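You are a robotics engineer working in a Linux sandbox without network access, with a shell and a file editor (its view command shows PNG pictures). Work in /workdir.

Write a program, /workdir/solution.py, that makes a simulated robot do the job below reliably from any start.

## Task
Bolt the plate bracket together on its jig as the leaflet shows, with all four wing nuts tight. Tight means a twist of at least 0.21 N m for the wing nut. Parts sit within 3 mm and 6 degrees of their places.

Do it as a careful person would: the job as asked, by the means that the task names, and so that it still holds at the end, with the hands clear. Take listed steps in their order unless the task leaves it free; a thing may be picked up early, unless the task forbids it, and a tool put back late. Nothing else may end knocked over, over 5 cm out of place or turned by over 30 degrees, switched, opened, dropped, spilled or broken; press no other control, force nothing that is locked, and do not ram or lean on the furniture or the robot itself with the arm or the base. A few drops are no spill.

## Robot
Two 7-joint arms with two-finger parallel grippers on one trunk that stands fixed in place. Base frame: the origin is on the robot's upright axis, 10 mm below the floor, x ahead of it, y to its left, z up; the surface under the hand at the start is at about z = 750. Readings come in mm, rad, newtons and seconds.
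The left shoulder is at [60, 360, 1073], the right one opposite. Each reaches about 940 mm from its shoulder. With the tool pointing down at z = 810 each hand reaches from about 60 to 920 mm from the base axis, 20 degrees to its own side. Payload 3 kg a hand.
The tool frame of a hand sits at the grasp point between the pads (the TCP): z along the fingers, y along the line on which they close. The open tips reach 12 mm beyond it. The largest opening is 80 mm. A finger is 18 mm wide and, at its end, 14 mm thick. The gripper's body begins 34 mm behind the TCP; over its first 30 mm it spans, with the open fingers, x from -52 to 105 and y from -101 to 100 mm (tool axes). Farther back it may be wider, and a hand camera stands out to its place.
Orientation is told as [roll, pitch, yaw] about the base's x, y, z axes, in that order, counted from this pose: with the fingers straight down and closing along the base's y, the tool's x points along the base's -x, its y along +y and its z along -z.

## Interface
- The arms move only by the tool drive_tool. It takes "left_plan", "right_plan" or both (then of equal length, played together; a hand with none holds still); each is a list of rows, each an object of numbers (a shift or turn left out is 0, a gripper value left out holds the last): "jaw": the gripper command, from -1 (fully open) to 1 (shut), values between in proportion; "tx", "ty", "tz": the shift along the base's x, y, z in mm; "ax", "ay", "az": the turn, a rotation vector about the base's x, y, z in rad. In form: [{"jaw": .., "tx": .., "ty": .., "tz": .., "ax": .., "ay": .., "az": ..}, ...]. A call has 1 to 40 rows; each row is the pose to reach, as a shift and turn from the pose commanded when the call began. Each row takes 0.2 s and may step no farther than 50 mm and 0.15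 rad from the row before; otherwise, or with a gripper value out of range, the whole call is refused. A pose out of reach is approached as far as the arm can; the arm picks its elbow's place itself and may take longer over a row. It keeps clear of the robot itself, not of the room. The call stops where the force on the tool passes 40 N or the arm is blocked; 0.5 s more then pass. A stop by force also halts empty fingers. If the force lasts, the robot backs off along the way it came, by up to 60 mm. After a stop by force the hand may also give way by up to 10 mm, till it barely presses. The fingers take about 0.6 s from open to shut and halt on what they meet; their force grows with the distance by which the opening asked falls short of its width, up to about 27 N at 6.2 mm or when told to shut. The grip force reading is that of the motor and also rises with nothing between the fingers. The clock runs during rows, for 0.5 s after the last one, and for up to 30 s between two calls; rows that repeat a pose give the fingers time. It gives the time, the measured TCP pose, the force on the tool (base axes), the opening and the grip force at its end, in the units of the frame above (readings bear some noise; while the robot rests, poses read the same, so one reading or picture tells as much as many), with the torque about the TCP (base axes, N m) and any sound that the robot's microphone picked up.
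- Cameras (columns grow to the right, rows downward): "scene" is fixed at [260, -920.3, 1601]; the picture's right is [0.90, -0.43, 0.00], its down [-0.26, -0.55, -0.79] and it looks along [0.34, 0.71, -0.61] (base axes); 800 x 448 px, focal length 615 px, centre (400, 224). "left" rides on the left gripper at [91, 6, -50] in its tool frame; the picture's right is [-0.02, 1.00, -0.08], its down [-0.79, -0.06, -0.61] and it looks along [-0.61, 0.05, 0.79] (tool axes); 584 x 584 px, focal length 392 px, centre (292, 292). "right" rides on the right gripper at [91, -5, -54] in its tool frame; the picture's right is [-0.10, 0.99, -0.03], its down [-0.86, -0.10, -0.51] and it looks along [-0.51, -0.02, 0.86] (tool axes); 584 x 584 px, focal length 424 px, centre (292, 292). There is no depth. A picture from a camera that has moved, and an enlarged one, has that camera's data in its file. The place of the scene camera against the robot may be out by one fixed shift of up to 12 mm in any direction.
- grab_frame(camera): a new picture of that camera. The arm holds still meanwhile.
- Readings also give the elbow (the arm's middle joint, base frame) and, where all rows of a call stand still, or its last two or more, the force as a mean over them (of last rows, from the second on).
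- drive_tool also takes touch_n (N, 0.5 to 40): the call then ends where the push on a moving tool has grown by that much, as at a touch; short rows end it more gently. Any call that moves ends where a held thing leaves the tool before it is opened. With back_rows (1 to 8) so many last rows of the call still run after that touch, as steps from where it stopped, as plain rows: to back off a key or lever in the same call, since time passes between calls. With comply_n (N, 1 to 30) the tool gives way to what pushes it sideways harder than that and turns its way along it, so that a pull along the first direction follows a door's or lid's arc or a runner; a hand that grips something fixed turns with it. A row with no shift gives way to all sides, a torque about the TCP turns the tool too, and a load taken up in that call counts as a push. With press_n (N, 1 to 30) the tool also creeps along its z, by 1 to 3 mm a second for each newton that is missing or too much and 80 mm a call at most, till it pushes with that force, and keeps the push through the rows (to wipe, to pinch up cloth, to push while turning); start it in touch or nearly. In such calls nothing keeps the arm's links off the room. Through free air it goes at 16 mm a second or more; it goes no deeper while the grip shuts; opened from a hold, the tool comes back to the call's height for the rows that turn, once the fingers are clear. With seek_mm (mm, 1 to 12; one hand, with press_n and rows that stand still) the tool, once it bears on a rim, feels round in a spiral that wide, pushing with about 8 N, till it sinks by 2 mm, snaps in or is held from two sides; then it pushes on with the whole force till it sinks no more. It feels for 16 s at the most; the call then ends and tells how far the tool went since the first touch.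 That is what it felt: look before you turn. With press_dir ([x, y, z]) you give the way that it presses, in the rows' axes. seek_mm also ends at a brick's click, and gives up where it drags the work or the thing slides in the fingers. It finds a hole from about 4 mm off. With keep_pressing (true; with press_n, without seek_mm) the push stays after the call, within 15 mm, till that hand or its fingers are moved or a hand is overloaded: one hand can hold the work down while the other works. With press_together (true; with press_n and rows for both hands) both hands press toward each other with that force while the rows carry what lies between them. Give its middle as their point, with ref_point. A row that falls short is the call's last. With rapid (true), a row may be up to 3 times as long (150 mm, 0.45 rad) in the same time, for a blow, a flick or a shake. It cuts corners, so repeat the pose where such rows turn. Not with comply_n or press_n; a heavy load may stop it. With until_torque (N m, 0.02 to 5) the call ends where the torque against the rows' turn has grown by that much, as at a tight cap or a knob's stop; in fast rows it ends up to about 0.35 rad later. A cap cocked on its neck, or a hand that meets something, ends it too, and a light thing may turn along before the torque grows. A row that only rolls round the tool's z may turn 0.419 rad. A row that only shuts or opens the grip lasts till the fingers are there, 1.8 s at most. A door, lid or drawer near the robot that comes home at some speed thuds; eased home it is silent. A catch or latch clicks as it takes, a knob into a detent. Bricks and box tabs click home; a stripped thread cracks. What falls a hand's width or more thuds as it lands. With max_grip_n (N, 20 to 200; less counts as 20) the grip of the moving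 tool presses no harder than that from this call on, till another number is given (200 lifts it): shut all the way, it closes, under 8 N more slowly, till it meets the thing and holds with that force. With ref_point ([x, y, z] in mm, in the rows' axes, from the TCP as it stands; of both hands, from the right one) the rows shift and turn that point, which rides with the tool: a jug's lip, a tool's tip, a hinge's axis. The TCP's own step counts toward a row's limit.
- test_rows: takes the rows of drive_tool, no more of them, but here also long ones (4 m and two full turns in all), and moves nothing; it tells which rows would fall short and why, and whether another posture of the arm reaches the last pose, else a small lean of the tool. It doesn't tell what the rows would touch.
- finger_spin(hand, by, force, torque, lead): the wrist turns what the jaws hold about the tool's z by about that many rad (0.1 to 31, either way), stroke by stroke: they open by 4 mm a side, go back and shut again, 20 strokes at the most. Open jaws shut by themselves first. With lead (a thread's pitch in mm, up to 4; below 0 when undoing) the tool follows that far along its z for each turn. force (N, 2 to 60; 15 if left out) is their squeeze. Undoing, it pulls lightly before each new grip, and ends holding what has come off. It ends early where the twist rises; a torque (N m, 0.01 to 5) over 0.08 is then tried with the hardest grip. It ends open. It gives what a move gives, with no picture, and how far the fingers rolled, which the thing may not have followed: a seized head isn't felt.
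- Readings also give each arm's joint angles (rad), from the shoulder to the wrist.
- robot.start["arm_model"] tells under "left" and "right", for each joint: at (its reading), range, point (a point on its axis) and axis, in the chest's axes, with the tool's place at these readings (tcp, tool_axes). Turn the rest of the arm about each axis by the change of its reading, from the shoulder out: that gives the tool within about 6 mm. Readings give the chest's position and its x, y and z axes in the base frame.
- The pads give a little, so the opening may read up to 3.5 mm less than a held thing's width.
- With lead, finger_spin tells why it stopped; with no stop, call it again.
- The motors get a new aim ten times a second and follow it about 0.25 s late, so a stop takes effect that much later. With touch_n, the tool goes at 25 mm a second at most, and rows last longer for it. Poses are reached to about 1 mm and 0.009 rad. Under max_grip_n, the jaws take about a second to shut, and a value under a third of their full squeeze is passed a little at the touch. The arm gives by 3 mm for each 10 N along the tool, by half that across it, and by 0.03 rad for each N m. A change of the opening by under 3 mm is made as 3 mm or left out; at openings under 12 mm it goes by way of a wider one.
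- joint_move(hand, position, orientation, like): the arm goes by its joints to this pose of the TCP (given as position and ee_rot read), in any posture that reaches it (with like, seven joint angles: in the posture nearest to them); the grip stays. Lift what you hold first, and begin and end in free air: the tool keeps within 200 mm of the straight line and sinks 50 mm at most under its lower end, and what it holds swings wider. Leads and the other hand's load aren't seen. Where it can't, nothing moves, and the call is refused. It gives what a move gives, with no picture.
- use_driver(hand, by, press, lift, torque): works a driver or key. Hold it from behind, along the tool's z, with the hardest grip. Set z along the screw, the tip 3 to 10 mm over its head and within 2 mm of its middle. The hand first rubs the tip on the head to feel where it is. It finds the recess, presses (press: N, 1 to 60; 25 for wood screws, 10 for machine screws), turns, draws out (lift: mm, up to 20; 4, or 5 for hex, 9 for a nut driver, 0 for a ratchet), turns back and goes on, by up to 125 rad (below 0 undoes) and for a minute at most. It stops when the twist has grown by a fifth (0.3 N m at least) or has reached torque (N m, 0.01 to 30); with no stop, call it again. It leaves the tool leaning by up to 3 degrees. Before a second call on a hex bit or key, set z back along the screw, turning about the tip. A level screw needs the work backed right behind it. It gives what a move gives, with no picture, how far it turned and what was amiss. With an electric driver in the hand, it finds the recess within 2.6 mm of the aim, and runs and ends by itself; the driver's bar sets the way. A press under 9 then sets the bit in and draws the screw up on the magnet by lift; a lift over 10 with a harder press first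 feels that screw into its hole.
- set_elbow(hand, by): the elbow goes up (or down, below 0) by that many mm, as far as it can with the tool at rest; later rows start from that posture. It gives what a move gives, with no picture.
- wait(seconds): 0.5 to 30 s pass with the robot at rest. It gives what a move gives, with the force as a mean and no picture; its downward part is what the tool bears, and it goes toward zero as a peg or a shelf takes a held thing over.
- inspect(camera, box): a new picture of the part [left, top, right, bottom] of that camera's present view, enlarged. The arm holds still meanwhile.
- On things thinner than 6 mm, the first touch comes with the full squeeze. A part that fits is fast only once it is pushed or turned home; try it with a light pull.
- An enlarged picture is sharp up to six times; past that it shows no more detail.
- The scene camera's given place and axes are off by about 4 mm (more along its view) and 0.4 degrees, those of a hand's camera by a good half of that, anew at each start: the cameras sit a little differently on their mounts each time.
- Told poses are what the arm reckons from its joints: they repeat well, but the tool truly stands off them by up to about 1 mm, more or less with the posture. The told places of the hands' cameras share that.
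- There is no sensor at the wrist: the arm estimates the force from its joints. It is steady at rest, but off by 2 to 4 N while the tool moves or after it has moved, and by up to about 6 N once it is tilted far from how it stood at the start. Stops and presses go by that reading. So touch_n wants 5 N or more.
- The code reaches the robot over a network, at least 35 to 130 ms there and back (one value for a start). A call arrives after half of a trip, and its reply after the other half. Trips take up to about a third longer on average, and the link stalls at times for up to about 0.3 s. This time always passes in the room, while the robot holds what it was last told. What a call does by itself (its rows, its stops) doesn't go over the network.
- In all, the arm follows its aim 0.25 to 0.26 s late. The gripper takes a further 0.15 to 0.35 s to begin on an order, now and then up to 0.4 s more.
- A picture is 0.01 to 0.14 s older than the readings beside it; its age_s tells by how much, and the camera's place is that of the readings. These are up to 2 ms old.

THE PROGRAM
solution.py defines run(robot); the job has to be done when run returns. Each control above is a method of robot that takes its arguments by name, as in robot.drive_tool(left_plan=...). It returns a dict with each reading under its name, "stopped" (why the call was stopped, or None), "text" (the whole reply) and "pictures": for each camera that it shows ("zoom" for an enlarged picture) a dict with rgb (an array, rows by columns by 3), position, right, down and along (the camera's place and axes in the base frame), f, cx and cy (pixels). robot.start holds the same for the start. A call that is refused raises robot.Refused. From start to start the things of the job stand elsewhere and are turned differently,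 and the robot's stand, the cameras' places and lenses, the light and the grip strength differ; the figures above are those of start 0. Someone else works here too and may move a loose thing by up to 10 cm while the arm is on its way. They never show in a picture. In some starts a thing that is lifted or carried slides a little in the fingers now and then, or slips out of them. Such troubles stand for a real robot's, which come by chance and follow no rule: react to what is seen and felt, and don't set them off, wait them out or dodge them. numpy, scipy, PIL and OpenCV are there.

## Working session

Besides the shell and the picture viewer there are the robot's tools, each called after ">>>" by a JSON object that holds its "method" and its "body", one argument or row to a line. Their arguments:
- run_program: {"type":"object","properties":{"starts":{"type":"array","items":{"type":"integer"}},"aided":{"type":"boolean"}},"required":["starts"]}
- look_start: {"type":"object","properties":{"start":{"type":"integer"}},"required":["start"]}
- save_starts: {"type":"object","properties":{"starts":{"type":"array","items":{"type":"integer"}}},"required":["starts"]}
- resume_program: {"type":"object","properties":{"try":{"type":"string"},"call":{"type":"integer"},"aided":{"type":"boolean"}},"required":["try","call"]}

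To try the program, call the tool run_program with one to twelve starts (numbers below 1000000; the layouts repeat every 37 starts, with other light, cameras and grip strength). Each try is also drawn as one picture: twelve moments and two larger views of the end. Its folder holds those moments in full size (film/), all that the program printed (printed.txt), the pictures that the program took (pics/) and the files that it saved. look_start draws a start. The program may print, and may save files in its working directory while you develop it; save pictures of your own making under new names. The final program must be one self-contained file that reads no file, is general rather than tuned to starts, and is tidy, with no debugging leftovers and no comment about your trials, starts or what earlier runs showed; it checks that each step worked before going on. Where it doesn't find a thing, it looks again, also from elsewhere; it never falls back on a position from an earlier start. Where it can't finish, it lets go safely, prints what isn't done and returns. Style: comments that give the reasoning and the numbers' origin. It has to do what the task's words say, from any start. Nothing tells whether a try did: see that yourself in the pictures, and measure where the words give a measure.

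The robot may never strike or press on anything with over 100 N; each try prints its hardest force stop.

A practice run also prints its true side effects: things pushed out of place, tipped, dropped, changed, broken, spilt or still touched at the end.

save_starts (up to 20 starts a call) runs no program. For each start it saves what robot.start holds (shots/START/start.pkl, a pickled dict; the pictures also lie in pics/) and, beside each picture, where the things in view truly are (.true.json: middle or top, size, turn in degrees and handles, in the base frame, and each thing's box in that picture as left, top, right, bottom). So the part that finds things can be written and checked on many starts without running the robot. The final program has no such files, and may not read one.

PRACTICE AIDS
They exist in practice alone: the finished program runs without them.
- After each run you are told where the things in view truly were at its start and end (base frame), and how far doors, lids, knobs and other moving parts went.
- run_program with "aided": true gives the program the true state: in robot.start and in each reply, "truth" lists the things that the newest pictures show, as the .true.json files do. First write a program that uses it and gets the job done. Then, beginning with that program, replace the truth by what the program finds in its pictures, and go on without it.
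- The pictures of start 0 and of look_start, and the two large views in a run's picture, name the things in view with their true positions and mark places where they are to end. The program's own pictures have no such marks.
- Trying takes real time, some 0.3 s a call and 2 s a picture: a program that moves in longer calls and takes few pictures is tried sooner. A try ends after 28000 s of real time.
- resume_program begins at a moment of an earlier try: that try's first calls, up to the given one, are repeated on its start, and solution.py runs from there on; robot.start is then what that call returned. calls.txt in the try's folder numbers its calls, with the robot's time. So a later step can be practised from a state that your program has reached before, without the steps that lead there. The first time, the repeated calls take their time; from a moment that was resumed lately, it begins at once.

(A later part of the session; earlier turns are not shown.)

>>> {"method": "run_program", "body": {
  "starts": [111,112,113,114,115,116,117,118,119,120,121,122]
}}

```text
start 111: the simulator could not run this start; take another

start 112: the program ran to its end; ended at 2167 s after 992 calls; force stops 0; side effects: none; picture: runs/031_start112/film.png
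truly, at the start (base frame, mm): slim bracket plate middle [587.0, 198.0, 759.0], turned -92.0 degrees; grey felt liner middle [689.0, 399.0, 760.0], turned 161.0 degrees; slim bracket plate middle [693.0, 500.0, 759.0], turned 173.0 degrees; long bolt middle [824.0, -182.0, 754.0], turned -91.0 degrees; white spacer middle [530.0, 236.0, 751.0], turned -180.0 degrees; wide washer middle [632.0, 26.0, 754.0], turned 78.0 degrees; long bolt middle [600.0, -16.0, 763.0], turned -114.0 degrees; white spacer middle [565.0, -34.0, 751.0], turned 57.0 degrees; wide washer middle [630.0, -31.0, 754.0], turned -107.0 degrees; long bolt middle [510.0, -123.0, 763.0], turned -156.0 degrees; white spacer middle [553.0, -105.0, 751.0], turned -73.0 degrees; wide washer middle [628.0, -89.0, 754.0], turned -111.0 degrees; long bolt middle [632.0, -177.0, 763.0], turned -11.0 degrees; white spacer middle [526.0, -34.0, 751.0], turned 159.0 degrees; wide washer middle [627.0, -147.0, 754.0], turned 69.0 degrees; wing nut middle [510.0, 64.0, 750.0], turned -5.0 degrees
truly, at the end (base frame, mm): slim bracket plate middle [722.0, 195.0, 767.0], turned -92.0 degrees; grey felt liner middle [722.0, 195.0, 771.0], turned 88.0 degrees; slim bracket plate middle [722.0, 195.0, 791.0], turned 88.0 degrees; long bolt middle [725.0, 284.0, 781.0], turned -104.0 degrees; white spacer middle [719.0, 105.0, 781.0], turned 162.0 degrees; wide washer middle [725.0, 284.0, 793.0], turned 103.0 degrees; wing nut middle [725.0, 284.0, 802.0], turned 23.0 degrees; label middle [646.0, -519.0, 810.0], turned -92.0 degrees; mailer left front ear middle [518.0, -720.0, 736.0], turned to -0.0 degrees (shut 90.0, open 0.0); mailer left inner wall middle [607.0, -644.0, 736.0], turned to 0.0 degrees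 (shut 90.0, open 0.0); mailer left wall top middle [606.0, -678.0, 736.0], turned to 0.0 degrees (shut 90.0, open 0.0); mailer left outer wall middle [605.0, -713.0, 736.0], turned to -0.0 degrees (shut 90.0, open 0.0); label feeder middle [687.0, -520.0, 772.0], turned -92.0 degrees; mailer front wall middle [513.0, -840.0, 736.0], turned to 0.0 degrees (shut 90.0, open 0.0); mailer left back ear middle [691.0, -725.0, 736.0], turned to 0.0 degrees (shut 90.0, open 0.0); mailer middle [601.0, -843.0, 736.0], turned -92.0 degrees
truly, parts that move: mailer left front ear turns from 90 (shut) to 0 (open) degrees: -0 at the start, -0 to -0 on the way, -0 at the end; mailer left inner wall turns from 90 (shut) to 0 (open) degrees: 0 at the start, 0 to 0 on the way, 0 at the end; mailer left wall top turns from 90 (shut) to 0 (open) degrees: 0 at the start, 0 to 0 on the way, 0 at the end; mailer left outer wall turns from 90 (shut) to 0 (open) degrees: -0 at the start, -0 to -0 on the way, -0 at the end; mailer front wall turns from 90 (shut) to 0 (open) degrees: 0 at the start, 0 to 0 on the way, 0 at the end; mailer left back ear turns from 90 (shut) to 0 (open) degrees: 0 at the start, 0 to 0 on the way, 0 at the end
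[990] The bracket is bolted together, with all four wing nuts tight.
[992] fitted 19 real 4100 MB 353

start 113: the program ran to its end; ended at 2103 s after 925 calls; force stops 0; side effects: none; picture: runs/031_start113/film.png
truly, at the start (base frame, mm): slim bracket plate middle [630.0, 230.0, 765.0], turned 95.0 degrees; grey felt liner middle [710.0, 442.0, 766.0], turned 166.0 degrees; slim bracket plate middle [696.0, 554.0, 765.0], turned 4.0 degrees; long bolt middle [590.0, 175.0, 769.0], turned -56.0 degrees; white spacer middle [534.0, 143.0, 749.0], turned -84.0 degrees; wide washer middle [701.0, 68.0, 760.0], turned -88.0 degrees; long bolt middle [853.0, 356.0, 769.0], turned -22.0 degrees; white spacer middle [829.0, -152.0, 749.0], turned -168.0 degrees; wide washer middle [707.0, 10.0, 760.0], turned -70.0 degrees; long bolt middle [596.0, -99.0, 769.0], turned 161.0 degrees; white spacer middle [640.0, -80.0, 758.0], turned 35.0 degrees; wide washer middle [714.0, -47.0, 760.0], turned 112.0 degrees; long bolt middle [850.0, 160.0, 769.0], turned -136.0 degrees; white spacer middle [641.0, -157.0, 758.0], turned 166.0 degrees; wide washer middle [720.0, -105.0, 760.0], turned 110.0 degrees; wing nut middle [770.0, 20.0, 756.0], turned -120.0 degrees
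truly, at the end (base frame, mm): slim bracket plate middle [767.0, 247.0, 773.0], turned 97.0 degrees; grey felt liner middle [767.0, 247.0, 777.0], turned 97.0 degrees; slim bracket plate middle [767.0, 246.0, 797.0], turned -83.0 degrees; long bolt middle [776.0, 157.0, 787.0], turned -97.0 degrees; white spacer middle [763.0, 277.0, 787.0], turned -145.0 degrees; wide washer middle [777.0, 157.0, 799.0], turned -94.0 degrees; long bolt middle [764.0, 276.0, 787.0], turned -36.0 degrees; white spacer middle [756.0, 336.0, 787.0], turned -10.0 degrees; wide washer middle [770.0, 217.0, 799.0], turned -55.0 degrees; long bolt middle [757.0, 336.0, 787.0], turned -155.0 degrees; wide washer middle [757.0, 336.0, 799.0], turned 142.0 degrees; wing nut middle [764.0, 276.0, 808.0], turned -124.0 degrees; wing nut middle [757.0, 336.0, 808.0], turned -140.0 degrees; wing nut middle [776.0, 157.0, 808.0], turned -176.0 degrees; mailer left front ear middle [692.0, -687.0, 742.0], turned to -0.0 degrees (shut 90.0, open 0.0); label middle [791.0, -470.0, 816.0], turned -84.0 degrees
truly, parts that move: mailer left front ear turns from 90 (shut) to 0 (open) degrees: -0 at the start, -0 to -0 on the way, -0 at the end
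[922] The bracket is bolted together, with all four wing nuts tight.
[925] fitted 19 real 4050 MB 346

start 114: the program ran to its end; ended at 1890 s after 849 calls; force stops 1, the hardest at 40 N; side effects: none; picture: runs/031_start114/film.png
truly, at the start (base frame, mm): slim bracket plate middle [576.0, 227.0, 765.0], turned 86.0 degrees; grey felt liner middle [680.0, 421.0, 766.0], turned 163.0 degrees; slim bracket plate middle [694.0, 535.0, 765.0], turned 180.0 degrees; long bolt middle [682.0, 21.0, 769.0], turned -166.0 degrees; white spacer middle [620.0, -153.0, 757.0], turned 156.0 degrees; wide washer middle [614.0, 54.0, 760.0], turned -105.0 degrees; long bolt middle [460.0, -48.0, 760.0], turned -123.0 degrees; white spacer middle [780.0, 119.0, 757.0], turned 177.0 degrees; wide washer middle [611.0, -4.0, 760.0], turned 90.0 degrees; long bolt middle [671.0, 60.0, 769.0], turned -172.0 degrees; white spacer middle [629.0, 243.0, 757.0], turned -98.0 degrees; wide washer middle [606.0, -61.0, 760.0], turned -96.0 degrees; long bolt middle [811.0, 157.0, 769.0], turned -69.0 degrees; white spacer middle [546.0, 4.0, 757.0], turned -55.0 degrees; wide washer middle [603.0, -119.0, 760.0], turned -101.0 degrees; wing nut middle [709.0, 2.0, 756.0], turned 109.0 degrees
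truly, at the end (base frame, mm): slim bracket plate middle [710.0, 218.0, 797.0], turned 86.0 degrees; grey felt liner middle [710.0, 218.0, 777.0], turned 87.0 degrees; slim bracket plate middle [710.0, 218.0, 773.0], turned 87.0 degrees; white spacer middle [712.0, 248.0, 787.0], turned -174.0 degrees; wide washer middle [716.0, 308.0, 799.0], turned 106.0 degrees; long bolt middle [704.0, 128.0, 787.0], turned 134.0 degrees; white spacer middle [705.0, 129.0, 787.0], turned -111.0 degrees; long bolt middle [717.0, 308.0, 787.0], turned -106.0 degrees; wing nut middle [713.0, 248.0, 808.0], turned -125.0 degrees; wing nut middle [717.0, 308.0, 808.0], turned -137.0 degrees; wing nut middle [709.0, 188.0, 808.0], turned -138.0 degrees; wing nut middle [704.0, 128.0, 808.0], turned -142.0 degrees; label middle [609.0, -492.0, 815.0], turned -94.0 degrees; mailer left front ear middle [473.0, -688.0, 742.0], turned to -0.0 degrees (shut 90.0, open 0.0); mailer left inner wall middle [565.0, -615.0, 742.0], turned to 0.0 degrees (shut 90.0, open 0.0); mailer left wall top middle [562.0, -649.0, 742.0], turned to 0.0 degrees (shut 90.0, open 0.0)
truly, parts that move: mailer left front ear turns from 90 (shut) to 0 (open) degrees: -0 at the start, -0 to -0 on the way, -0 at the end; mailer left inner wall turns from 90 (shut) to 0 (open) degrees: 0 at the start, 0 to 0 on the way, 0 at the end; mailer left wall top turns from 90 (shut) to 0 (open) degrees: 0 at the start, 0 to 0 on the way, 0 at the end
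[846] The bracket is bolted together, with all four wing nuts tight.
[849] fitted 19 real 3764 MB 352

start 115: the program ran to its end; ended at 1963 s after 882 calls; force stops 1, the hardest at 40 N; side effects: none; picture: runs/031_start115/film.png
truly, at the start (base frame, mm): slim bracket plate middle [602.0, 305.0, 756.0], turned 97.0 degrees; grey felt liner middle [672.0, 513.0, 757.0], turned -6.0 degrees; slim bracket plate middle [660.0, 620.0, 756.0], turned -1.0 degrees; long bolt middle [618.0, 444.0, 760.0], turned 38.0 degrees; white spacer middle [543.0, 385.0, 749.0], turned -150.0 degrees; wide washer middle [672.0, 142.0, 751.0], turned -103.0 degrees; long bolt middle [728.0, 142.0, 760.0], turned 109.0 degrees; white spacer middle [570.0, -83.0, 749.0], turned -39.0 degrees; wide washer middle [680.0, 85.0, 751.0], turned 96.0 degrees; long bolt middle [790.0, 64.0, 760.0], turned 166.0 degrees; white spacer middle [841.0, 142.0, 749.0], turned 80.0 degrees; wide washer middle [687.0, 27.0, 751.0], turned 105.0 degrees; long bolt middle [863.0, 215.0, 751.0], turned -46.0 degrees; white spacer middle [677.0, -89.0, 740.0], turned -28.0 degrees; wide washer middle [694.0, -31.0, 751.0], turned -107.0 degrees; wing nut middle [801.0, 5.0, 747.0], turned 80.0 degrees
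truly, at the end (base frame, mm): slim bracket plate middle [737.0, 321.0, 764.0], turned 97.0 degrees; grey felt liner middle [737.0, 322.0, 768.0], turned -83.0 degrees; slim bracket plate middle [737.0, 321.0, 788.0], turned -83.0 degrees; long bolt middle [747.0, 232.0, 778.0], turned 39.0 degrees; white spacer middle [747.0, 232.0, 779.0], turned -161.0 degrees; wide washer middle [747.0, 232.0, 790.0], turned -107.0 degrees; long bolt middle [740.0, 291.0, 778.0], turned 90.0 degrees; wide washer middle [740.0, 291.0, 790.0], turned 146.0 degrees; long bolt middle [725.0, 411.0, 778.0], turned -23.0 degrees; wing nut middle [576.0, 303.0, 747.0], turned -99.0 degrees; wing nut middle [740.0, 291.0, 801.0], turned -86.0 degrees; wing nut middle [732.0, 351.0, 801.0], turned -78.0 degrees; wing nut middle [747.0, 232.0, 801.0], turned 98.0 degrees; mailer left front ear middle [673.0, -613.0, 733.0], turned to -0.0 degrees (shut 90.0, open 0.0); mailer front wall middle [687.0, -733.0, 733.0], turned to 0.0 degrees (shut 90.0, open 0.0); mailer left inner wall middle [749.0, -524.0, 733.0], turned to 0.0 degrees (shut 90.0, open 0.0)
truly, parts that move: mailer left front ear turns from 90 (shut) to 0 (open) degrees: -0 at the start, -0 to -0 on the way, -0 at the end; mailer front wall turns from 90 (shut) to 0 (open) degrees: 0 at the start, 0 to 0 on the way, 0 at the end; mailer left inner wall turns from 90 (shut) to 0 (open) degrees: 0 at the start, 0 to 0 on the way, 0 at the end
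[879] Not finished: too many tries have failed. Parts still to fit: {'wing nut': 1}. Wing nuts tight: 0 of 4.
[882] fitted 18 real 3653 MB 359

start 116: the program ran to its end; ended at 208 s after 111 calls; force stops 0; side effects: none; picture: runs/031_start116/film.png
truly, at the start (base frame, mm): slim bracket plate middle [570.0, 254.0, 759.0], turned 88.0 degrees; grey felt liner middle [668.0, 454.0, 760.0], turned 172.0 degrees; slim bracket plate middle [674.0, 557.0, 759.0], turned -1.0 degrees; long bolt middle [632.0, 258.0, 763.0], turned 102.0 degrees; white spacer middle [475.0, -91.0, 751.0], turned 141.0 degrees; wide washer middle [613.0, 82.0, 754.0], turned -64.0 degrees; long bolt middle [632.0, 234.0, 763.0], turned -107.0 degrees; white spacer middle [769.0, -34.0, 751.0], turned 137.0 degrees; wide washer middle [612.0, 25.0, 754.0], turned 106.0 degrees; long bolt middle [794.0, -151.0, 754.0], turned -14.0 degrees; white spacer middle [471.0, -54.0, 751.0], turned 32.0 degrees; wide washer middle [609.0, -33.0, 754.0], turned -110.0 degrees; long bolt middle [634.0, 114.0, 763.0], turned 141.0 degrees; white spacer middle [482.0, -30.0, 751.0], turned -167.0 degrees; wide washer middle [606.0, -91.0, 754.0], turned 74.0 degrees; wing nut middle [490.0, 218.0, 750.0], turned -116.0 degrees
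truly, at the end (base frame, mm): slim bracket plate middle [570.0, 254.0, 759.0], turned 88.0 degrees; grey felt liner middle [668.0, 454.0, 760.0], turned 172.0 degrees; slim bracket plate middle [674.0, 557.0, 759.0], turned -1.0 degrees; long bolt middle [632.0, 258.0, 763.0], turned 102.0 degrees; wide washer middle [613.0, 82.0, 754.0], turned -64.0 degrees; long bolt middle [632.0, 234.0, 763.0], turned -107.0 degrees; white spacer middle [769.0, -34.0, 751.0], turned 137.0 degrees; wide washer middle [612.0, 25.0, 754.0], turned 106.0 degrees; long bolt middle [794.0, -151.0, 754.0], turned -14.0 degrees; wide washer middle [609.0, -33.0, 754.0], turned -110.0 degrees; long bolt middle [634.0, 114.0, 763.0], turned 141.0 degrees; wide washer middle [606.0, -91.0, 754.0], turned 74.0 degrees; wing nut middle [490.0, 218.0, 750.0], turned -116.0 degrees; wing nut middle [534.0, -56.0, 750.0], turned -178.0 degrees; wing nut middle [779.0, -66.0, 750.0], turned -13.0 degrees; label middle [623.0, -463.0, 810.0], turned -92.0 degrees
[108] Not finished: too many tries have failed. Parts still to fit: {'bolt': 4, 'plate': 2, 'liner': 1, 'spacer': 4, 'washer': 4, 'wing nut': 4}. Wing nuts tight: 0 of 4.
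[111] fitted 0 real 906 MB 362

start 117: the program ran to its end; ended at 2163 s after 983 calls; force stops 0; side effects: none; picture: runs/031_start117/film.png
truly, at the start (base frame, mm): slim bracket plate middle [548.0, 213.0, 759.0], turned 88.0 degrees; grey felt liner middle [652.0, 407.0, 760.0], turned 6.0 degrees; slim bracket plate middle [658.0, 524.0, 759.0], turned 12.0 degrees; long bolt middle [784.0, 216.0, 763.0], turned 76.0 degrees; white spacer middle [533.0, -69.0, 752.0], turned 18.0 degrees; wide washer middle [592.0, 42.0, 755.0], turned -107.0 degrees; long bolt middle [761.0, 134.0, 763.0], turned 9.0 degrees; white spacer middle [721.0, -176.0, 752.0], turned 132.0 degrees; wide washer middle [590.0, -16.0, 755.0], turned 97.0 degrees; long bolt middle [638.0, -18.0, 763.0], turned -59.0 degrees; white spacer middle [455.0, -43.0, 752.0], turned -86.0 degrees; wide washer middle [587.0, -74.0, 755.0], turned -97.0 degrees; long bolt middle [688.0, 1.0, 763.0], turned -91.0 degrees; white spacer middle [670.0, -98.0, 752.0], turned 49.0 degrees; wide washer middle [585.0, -132.0, 755.0], turned 84.0 degrees; wing nut middle [478.0, 212.0, 750.0], turned -115.0 degrees
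truly, at the end (base frame, mm): slim bracket plate middle [684.0, 209.0, 767.0], turned 88.0 degrees; grey felt liner middle [684.0, 208.0, 771.0], turned -92.0 degrees; slim bracket plate middle [683.0, 209.0, 791.0], turned -92.0 degrees; long bolt middle [680.0, 118.0, 781.0], turned 14.0 degrees; wide washer middle [680.0, 118.0, 793.0], turned -108.0 degrees; long bolt middle [682.0, 178.0, 781.0], turned -42.0 degrees; long bolt middle [687.0, 298.0, 781.0], turned -104.0 degrees; long bolt middle [684.0, 238.0, 781.0], turned -165.0 degrees; wide washer middle [687.0, 298.0, 793.0], turned 157.0 degrees; wing nut middle [684.0, 238.0, 802.0], turned -128.0 degrees; wing nut middle [682.0, 178.0, 802.0], turned -131.0 degrees; wing nut middle [687.0, 298.0, 802.0], turned -165.0 degrees; wing nut middle [680.0, 118.0, 802.0], turned -137.0 degrees; label middle [602.0, -504.0, 810.0], turned -92.0 degrees; mailer left front ear middle [472.0, -704.0, 736.0], turned to -0.0 degrees (shut 90.0, open 0.0); mailer left inner wall middle [561.0, -629.0, 736.0], turned to 0.0 degrees (shut 90.0, open 0.0)
truly, parts that move: mailer left front ear turns from 90 (shut) to 0 (open) degrees: -0 at the start, -0 to -0 on the way, -0 at the end; mailer left inner wall turns from 90 (shut) to 0 (open) degrees: 0 at the start, 0 to 0 on the way, 0 at the end
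[981] The bracket is bolted together, with all four wing nuts tight.
[983] fitted 19 real 4143 MB 353

start 118: the program ran to its end; ended at 2076 s after 884 calls; force stops 1, the hardest at 40 N; side effects: none; picture: runs/031_start118/film.png
truly, at the start (base frame, mm): slim bracket plate middle [662.0, 197.0, 756.0], turned 93.0 degrees; grey felt liner middle [755.0, 397.0, 757.0], turned 157.0 degrees; slim bracket plate middle [762.0, 510.0, 756.0], turned -20.0 degrees; long bolt middle [809.0, -124.0, 760.0], turned 91.0 degrees; white spacer middle [636.0, 22.0, 748.0], turned -73.0 degrees; wide washer middle [717.0, 29.0, 751.0], turned -77.0 degrees; long bolt middle [670.0, -22.0, 760.0], turned -54.0 degrees; white spacer middle [889.0, -108.0, 748.0], turned 101.0 degrees; wide washer middle [717.0, -29.0, 751.0], turned 98.0 degrees; long bolt middle [806.0, -14.0, 760.0], turned 127.0 degrees; white spacer middle [685.0, -171.0, 748.0], turned 26.0 degrees; wide washer middle [718.0, -87.0, 751.0], turned 103.0 degrees; long bolt middle [732.0, -198.0, 751.0], turned -148.0 degrees; white spacer middle [874.0, -165.0, 748.0], turned 121.0 degrees; wide washer middle [718.0, -145.0, 751.0], turned 104.0 degrees; wing nut middle [623.0, -97.0, 747.0], turned -164.0 degrees
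truly, at the end (base frame, mm): slim bracket plate middle [801.0, 199.0, 764.0], turned 91.0 degrees; grey felt liner middle [801.0, 200.0, 768.0], turned 91.0 degrees; slim bracket plate middle [801.0, 200.0, 788.0], turned -90.0 degrees; wide washer middle [802.0, 110.0, 790.0], turned 45.0 degrees; wide washer middle [801.0, 170.0, 790.0], turned 118.0 degrees; long bolt middle [801.0, 110.0, 778.0], turned 90.0 degrees; wide washer middle [801.0, 230.0, 790.0], turned 121.0 degrees; wide washer middle [800.0, 290.0, 790.0], turned 119.0 degrees; wing nut middle [695.0, -115.0, 749.0], turned -106.0 degrees; wing nut middle [790.0, -78.0, 747.0], turned -140.0 degrees; wing nut middle [630.0, -41.0, 746.0], turned -85.0 degrees; wing nut middle [643.0, -183.0, 747.0], turned 146.0 degrees; mailer left inner wall middle [539.0, -736.0, 733.0], turned to 0.0 degrees (shut 90.0, open 0.0); mailer left wall top middle [562.0, -762.0, 733.0], turned to 0.0 degrees (shut 90.0, open 0.0); mailer left outer wall middle [584.0, -789.0, 733.0], turned to -0.0 degrees (shut 90.0, open 0.0); label middle [752.0, -516.0, 807.0], turned -90.0 degrees
truly, parts that move: mailer left inner wall turns from 90 (shut) to 0 (open) degrees: 0 at the start, 0 to 0 on the way, 0 at the end; mailer left wall top turns from 90 (shut) to 0 (open) degrees: 0 at the start, 0 to 0 on the way, 0 at the end; mailer left outer wall turns from 90 (shut) to 0 (open) degrees: -0 at the start, -0 to -0 on the way, -0 at the end
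[882] Not finished: too many tries have failed. Parts still to fit: {'wing nut': 4}. Wing nuts tight: 0 of 4.
[884] fitted 15 real 3259 MB 374

start 119: the program ran to its end; ended at 3576 s after 1561 calls; force stops 1, the hardest at 40 N; side effects: pb nut0 on the floor; picture: runs/031_start119/film.png
truly, at the start (base frame, mm): slim bracket plate middle [520.0, 70.0, 772.0], turned -96.0 degrees; grey felt liner middle [640.0, 263.0, 773.0], turned 5.0 degrees; slim bracket plate middle [647.0, 366.0, 772.0], turned 12.0 degrees; long bolt middle [748.0, -147.0, 767.0], turned -170.0 degrees; white spacer middle [439.0, 63.0, 765.0], turned -133.0 degrees; wide washer middle [552.0, -105.0, 768.0], turned 98.0 degrees; long bolt middle [622.0, -250.0, 776.0], turned 86.0 degrees; white spacer middle [398.0, -275.0, 765.0], turned 162.0 degrees; wide washer middle [546.0, -162.0, 768.0], turned -112.0 degrees; long bolt middle [550.0, -310.0, 776.0], turned 52.0 degrees; white spacer middle [379.0, -188.0, 756.0], turned -105.0 degrees; wide washer middle [540.0, -221.0, 768.0], turned -107.0 degrees; long bolt middle [544.0, -333.0, 767.0], turned -116.0 degrees; white spacer middle [470.0, -83.0, 765.0], turned 77.0 degrees; wide washer middle [534.0, -277.0, 768.0], turned -87.0 degrees; wing nut middle [404.0, -116.0, 755.0], turned 33.0 degrees
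truly, at the end (base frame, mm): slim bracket plate middle [656.0, 55.0, 780.0], turned -96.0 degrees; grey felt liner middle [656.0, 56.0, 784.0], turned -96.0 degrees; slim bracket plate middle [656.0, 56.0, 804.0], turned -96.0 degrees; long bolt middle [645.0, -34.0, 794.0], turned -161.0 degrees; white spacer middle [665.0, 145.0, 795.0], turned 114.0 degrees; wide washer middle [665.0, 145.0, 807.0], turned -82.0 degrees; wide washer middle [658.0, 85.0, 807.0], turned -23.0 degrees; wing nut middle [645.0, -34.0, 817.0], turned 69.0 degrees; wing nut middle [658.0, 85.0, 817.0], turned -135.0 degrees; wing nut middle [652.0, 26.0, 817.0], turned -112.0 degrees; label middle [524.0, -650.0, 823.0], turned -96.0 degrees; label feeder middle [565.0, -654.0, 785.0], turned -96.0 degrees; mailer left inner wall middle [544.0, -803.0, 749.0], turned to 0.0 degrees (shut 90.0, open 0.0); mailer left front ear middle [434.0, -845.0, 749.0], turned to -0.0 degrees (shut 90.0, open 0.0); mailer left wall top middle [531.0, -835.0, 749.0], turned to 0.0 degrees (shut 90.0, open 0.0); mailer left outer wall middle [518.0, -868.0, 749.0], turned to -0.0 degrees (shut 90.0, open 0.0)
truly, parts that move: mailer left inner wall turns from 90 (shut) to 0 (open) degrees: 0 at the start, 0 to 0 on the way, 0 at the end; mailer left front ear turns from 90 (shut) to 0 (open) degrees: -0 at the start, -0 to -0 on the way, -0 at the end; mailer left wall top turns from 90 (shut) to 0 (open) degrees: 0 at the start, 0 to 0 on the way, 0 at the end; mailer left outer wall turns from 90 (shut) to 0 (open) degrees: -0 at the start, -0 to -0 on the way, -0 at the end
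[1561] fitted 18 real 4711 MB 355

start 120: the program ran to its end; ended at 2518 s after 1120 calls; force stops 0; side effects: none; picture: runs/031_start120/film.png
truly, at the start (base frame, mm): slim bracket plate middle [573.0, 93.0, 771.0], turned 90.0 degrees; grey felt liner middle [672.0, 289.0, 772.0], turned -19.0 degrees; slim bracket plate middle [672.0, 402.0, 771.0], turned 175.0 degrees; long bolt middle [811.0, -234.0, 775.0], turned -168.0 degrees; white spacer middle [483.0, -254.0, 764.0], turned -128.0 degrees; wide washer middle [622.0, -78.0, 767.0], turned -115.0 degrees; long bolt middle [496.0, -199.0, 775.0], turned 122.0 degrees; white spacer middle [796.0, 90.0, 764.0], turned -102.0 degrees; wide washer middle [622.0, -136.0, 767.0], turned 84.0 degrees; long bolt middle [703.0, -255.0, 775.0], turned -116.0 degrees; white spacer middle [492.0, -145.0, 764.0], turned 95.0 degrees; wide washer middle [622.0, -194.0, 767.0], turned 80.0 degrees; long bolt middle [772.0, -21.0, 775.0], turned -137.0 degrees; white spacer middle [529.0, -45.0, 764.0], turned 45.0 degrees; wide washer middle [622.0, -252.0, 767.0], turned -91.0 degrees; wing nut middle [793.0, 18.0, 762.0], turned 166.0 degrees
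truly, at the end (base frame, mm): slim bracket plate middle [707.0, 93.0, 779.0], turned 90.0 degrees; grey felt liner middle [707.0, 93.0, 783.0], turned -90.0 degrees; slim bracket plate middle [708.0, 93.0, 803.0], turned 90.0 degrees; long bolt middle [708.0, 183.0, 793.0], turned 137.0 degrees; wide washer middle [707.0, 3.0, 805.0], turned -104.0 degrees; white spacer middle [707.0, 183.0, 794.0], turned -89.0 degrees; wide washer middle [707.0, 63.0, 805.0], turned 111.0 degrees; long bolt middle [708.0, 123.0, 793.0], turned -163.0 degrees; white spacer middle [707.0, 3.0, 794.0], turned 73.0 degrees; wide washer middle [708.0, 183.0, 805.0], turned -59.0 degrees; wing nut middle [708.0, 183.0, 814.0], turned -165.0 degrees; wing nut middle [707.0, 3.0, 814.0], turned 179.0 degrees; wing nut middle [708.0, 123.0, 814.0], turned -167.0 degrees; wing nut middle [708.0, 63.0, 814.0], turned -171.0 degrees; label middle [651.0, -622.0, 822.0], turned -90.0 degrees; label feeder middle [691.0, -622.0, 784.0], turned -90.0 degrees
[1118] The bracket is bolted together, with all four wing nuts tight.
[1120] fitted 19 real 4604 MB 361

start 121: the program ran to its end; ended at 1571 s after 687 calls; force stops 1, the hardest at 52 N; side effects: none; picture: runs/031_start121/film.png
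truly, at the start (base frame, mm): slim bracket plate middle [609.0, 149.0, 773.0], turned 87.0 degrees; grey felt liner middle [710.0, 348.0, 774.0], turned 155.0 degrees; slim bracket plate middle [722.0, 453.0, 773.0], turned 167.0 degrees; long bolt middle [541.0, 79.0, 777.0], turned -51.0 degrees; white spacer middle [823.0, -151.0, 766.0], turned 63.0 degrees; wide washer middle [650.0, -24.0, 769.0], turned 69.0 degrees; long bolt middle [770.0, -63.0, 777.0], turned -179.0 degrees; white spacer middle [818.0, -203.0, 766.0], turned -117.0 degrees; wide washer middle [648.0, -81.0, 769.0], turned 104.0 degrees; long bolt middle [667.0, 32.0, 777.0], turned -121.0 degrees; white spacer middle [829.0, 154.0, 766.0], turned 4.0 degrees; wide washer middle [645.0, -139.0, 769.0], turned 99.0 degrees; long bolt middle [693.0, -61.0, 777.0], turned -32.0 degrees; white spacer middle [601.0, -238.0, 766.0], turned 82.0 degrees; wide washer middle [642.0, -197.0, 769.0], turned 90.0 degrees; wing nut middle [521.0, -120.0, 764.0], turned -12.0 degrees
truly, at the end (base frame, mm): slim bracket plate middle [744.0, 143.0, 781.0], turned 87.0 degrees; grey felt liner middle [744.0, 143.0, 785.0], turned 87.0 degrees; slim bracket plate middle [743.0, 142.0, 805.0], turned 87.0 degrees; long bolt middle [742.0, 113.0, 795.0], turned -93.0 degrees; wide washer middle [741.0, 113.0, 807.0], turned 87.0 degrees; wide washer middle [739.0, 53.0, 807.0], turned 122.0 degrees; long bolt middle [739.0, 53.0, 795.0], turned -153.0 degrees; white spacer middle [739.0, 53.0, 796.0], turned -5.0 degrees; wide washer middle [745.0, 173.0, 807.0], turned 132.0 degrees; wide washer middle [748.0, 233.0, 807.0], turned 96.0 degrees; wing nut middle [558.0, -107.0, 763.0], turned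 -90.0 degrees; wing nut middle [846.0, -56.0, 756.0], turned -71.0 degrees; wing nut middle [576.0, 114.0, 763.0], turned -86.0 degrees; wing nut middle [686.0, -9.0, 764.0], turned 47.0 degrees; label middle [654.0, -569.0, 824.0], turned -93.0 degrees; mailer left inner wall middle [613.0, -693.0, 750.0], turned to 0.0 degrees (shut 90.0, open 0.0)
truly, parts that move: mailer left inner wall turns from 90 (shut) to 0 (open) degrees: 0 at the start, 0 to 0 on the way, 0 at the end
[684] Not finished: too many tries have failed. Parts still to fit: {'wing nut': 4}. Wing nuts tight: 0 of 4.
[687] fitted 15 real 2652 MB 342

start 122: the simulator could not run this start; take another
```

```bash
cd /workdir && ls runs | tail -15 && for s in 115 116 118 119 121; do echo == $s; grep '!!' runs/031_start$s/log.txt | cut -c1-200 | head -30; tail -3 runs/031_start$s/printed.txt | cut -c1-200; done; wc -l src/*.py
```

```text
028_start91
029_start75
030_start75
031_start111
031_start112
031_start113
031_start114
031_start115
031_start116
031_start117
031_start118
031_start119
031_start120
031_start121
031_start122
== 115
 382  817.4  !! Trying again: the left arm was stopped on its way: stopped in row 8 (left hand): the held thing left the tool; the commanded pose is now the measured one.
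 398  865.1  !! Trying again: the fingers didn't take the wing nut as planned.
 632 1378.6  !! Trying again: the left arm was stopped on its way: stopped in row 13 (left hand): the held thing left the tool; the commanded pose is now the measured one.
 704 1546.2  !! Trying again: the fingers didn't take the wing nut as planned.
 851 1900.1  !! Trying again: the fingers didn't take the wing nut as planned.
 879 1952.5  !! Not finished: too many tries have failed. Parts still to fit: {'wing nut': 1}. Wing nuts tight: 0 of 4.
 882 1963.0  !! fitted 18 real 3653 MB 359
[879] Not finished: too many tries have failed. Parts still to fit: {'wing nut': 1}. Wing nuts tight: 0 of 4.
[882] fitted 18 real 3653 MB 359
== 116
  35   63.6  !! Trying again: the jig wasn't seen.
  73  136.9  !! Trying again: the jig wasn't seen.
 108  200.2  !! Trying again: the jig wasn't seen.
 108  200.2  !! Not finished: too many tries have failed. Parts still to fit: {'bolt': 4, 'plate': 2, 'liner': 1, 'spacer': 4, 'washer': 4, 'wing nut': 4}. Wing nuts tight: 0 of 4.
 111  207.5  !! fitted 0 real 906 MB 362
[108] Not finished: too many tries have failed. Parts still to fit: {'bolt': 4, 'plate': 2, 'liner': 1, 'spacer': 4, 'washer': 4, 'wing nut': 4}. Wing nuts tight: 0 of 4.
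[111] fitted 0 real 906 MB 362
== 118
  95  256.0  !! Trying again: the bolt didn't go down onto its seat.
 120  304.6  !! Trying again: the bolt has slid in the fingers.
 122  310.1  !! Trying again: the left arm was stopped on its way: stopped in row 10 (left hand): the held thing left the tool; the commanded pose is now the measured one.
 164  403.2  !! Trying again: the left arm was stopped on its way up: stopped in row 7 (left hand): the held thing left the tool; the commanded pose is now the measured one.
 503 1187.2  !! Trying again: the plate didn't go down onto its seat.
 635 1465.4  !! Trying again: the right arm was stopped on its way: stopped in row 6 (right hand): the held thing left the tool; the commanded pose is now the measured one.
 654 1523.4  !! Trying again: the left arm was stopped on its way: stopped in row 10 (left hand): the held thing left the tool; the commanded pose is now the measured one.
 727 1699.7  !! Trying again: the right arm was stopped on its way up: stopped in row 7 (right hand): the held thing left the tool; the commanded pose is now the measured one.
 882 2066.3  !! Not finished: too many tries have failed. Parts still to fit: {'wing nut': 4}. Wing nuts tight: 0 of 4.
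 884 2076.0  !! fitted 15 real 3259 MB 374
[882] Not finished: too many tries have failed. Parts still to fit: {'wing nut': 4}. Wing nuts tight: 0 of 4.
[884] fitted 15 real 3259 MB 374
== 119
  35   63.5  !! Trying again: the jig wasn't seen.
  73  138.9  !! Trying again: the jig wasn't seen.
 499 1160.1  !! Trying again: the left arm was stopped on its way: stopped in row 5 (left hand): the held thing left the tool; the commanded pose is now the measured one.
 589 1454.6  !! Trying again: the right arm was stopped on its way: stopped in row 7 (right hand): the held thing left the tool; the commanded pose is now the measured one.
 715 1767.2  !! Trying again: the wing nut isn't as it was seen.
 798 1951.0  !! Trying again: the fingers didn't take the wing nut as planned.
1019 2437.3  !! Trying again: no wing nut was found that can be taken.
1078 2563.3  !! Trying again: no wing nut was found that can be taken.
1137 2680.6  !! Trying again: no wing nut was found that can be taken.
1197 2800.2  !! Trying again: no wing nut was found that can be taken.
1258 2932.9  !! Trying again: no wing nut was found that can be taken.
1321 3081.8  !! Trying again: no wing nut was found that can be taken.
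1379 3191.0  !! Trying again: no wing nut was found that can be taken.
1439 3311.3  !! Trying again: no wing nut was found that can be taken.
1499 3436.7  !! Trying again: no wing nut was found that can be taken.
1561 3575.6  !! fitted 18 real 4711 MB 355
[1561] fitted 18 real 4711 MB 355
== 121
 396  841.5  !! Trying again: the washer can't be fitted as it is held.
 436  942.2  !! Trying again: the fingers didn't take the wing nut as planned.
 456 1006.8  !! Trying again: the fingers didn't take the wing nut as planned.
 684 1559.4  !! Not finished: too many tries have failed. Parts still to fit: {'wing nut': 4}. Wing nuts tight: 0 of 4.
 687 1571.1  !! fitted 15 real 2652 MB 342
[684] Not finished: too many tries have failed. Parts still to fit: {'wing nut': 4}. Wing nuts tight: 0 of 4.
[687] fitted 15 real 2652 MB 342
    84 src/a_base.py
    89 src/b_shape.py
   154 src/c_kit.py
   292 src/d_view.py
   183 src/e_arm.py
   200 src/f_bench.py
   270 src/g_plan.py
   284 src/h_look.py
   272 src/i_job.py
   199 src/j_run.py
  2027 total
```

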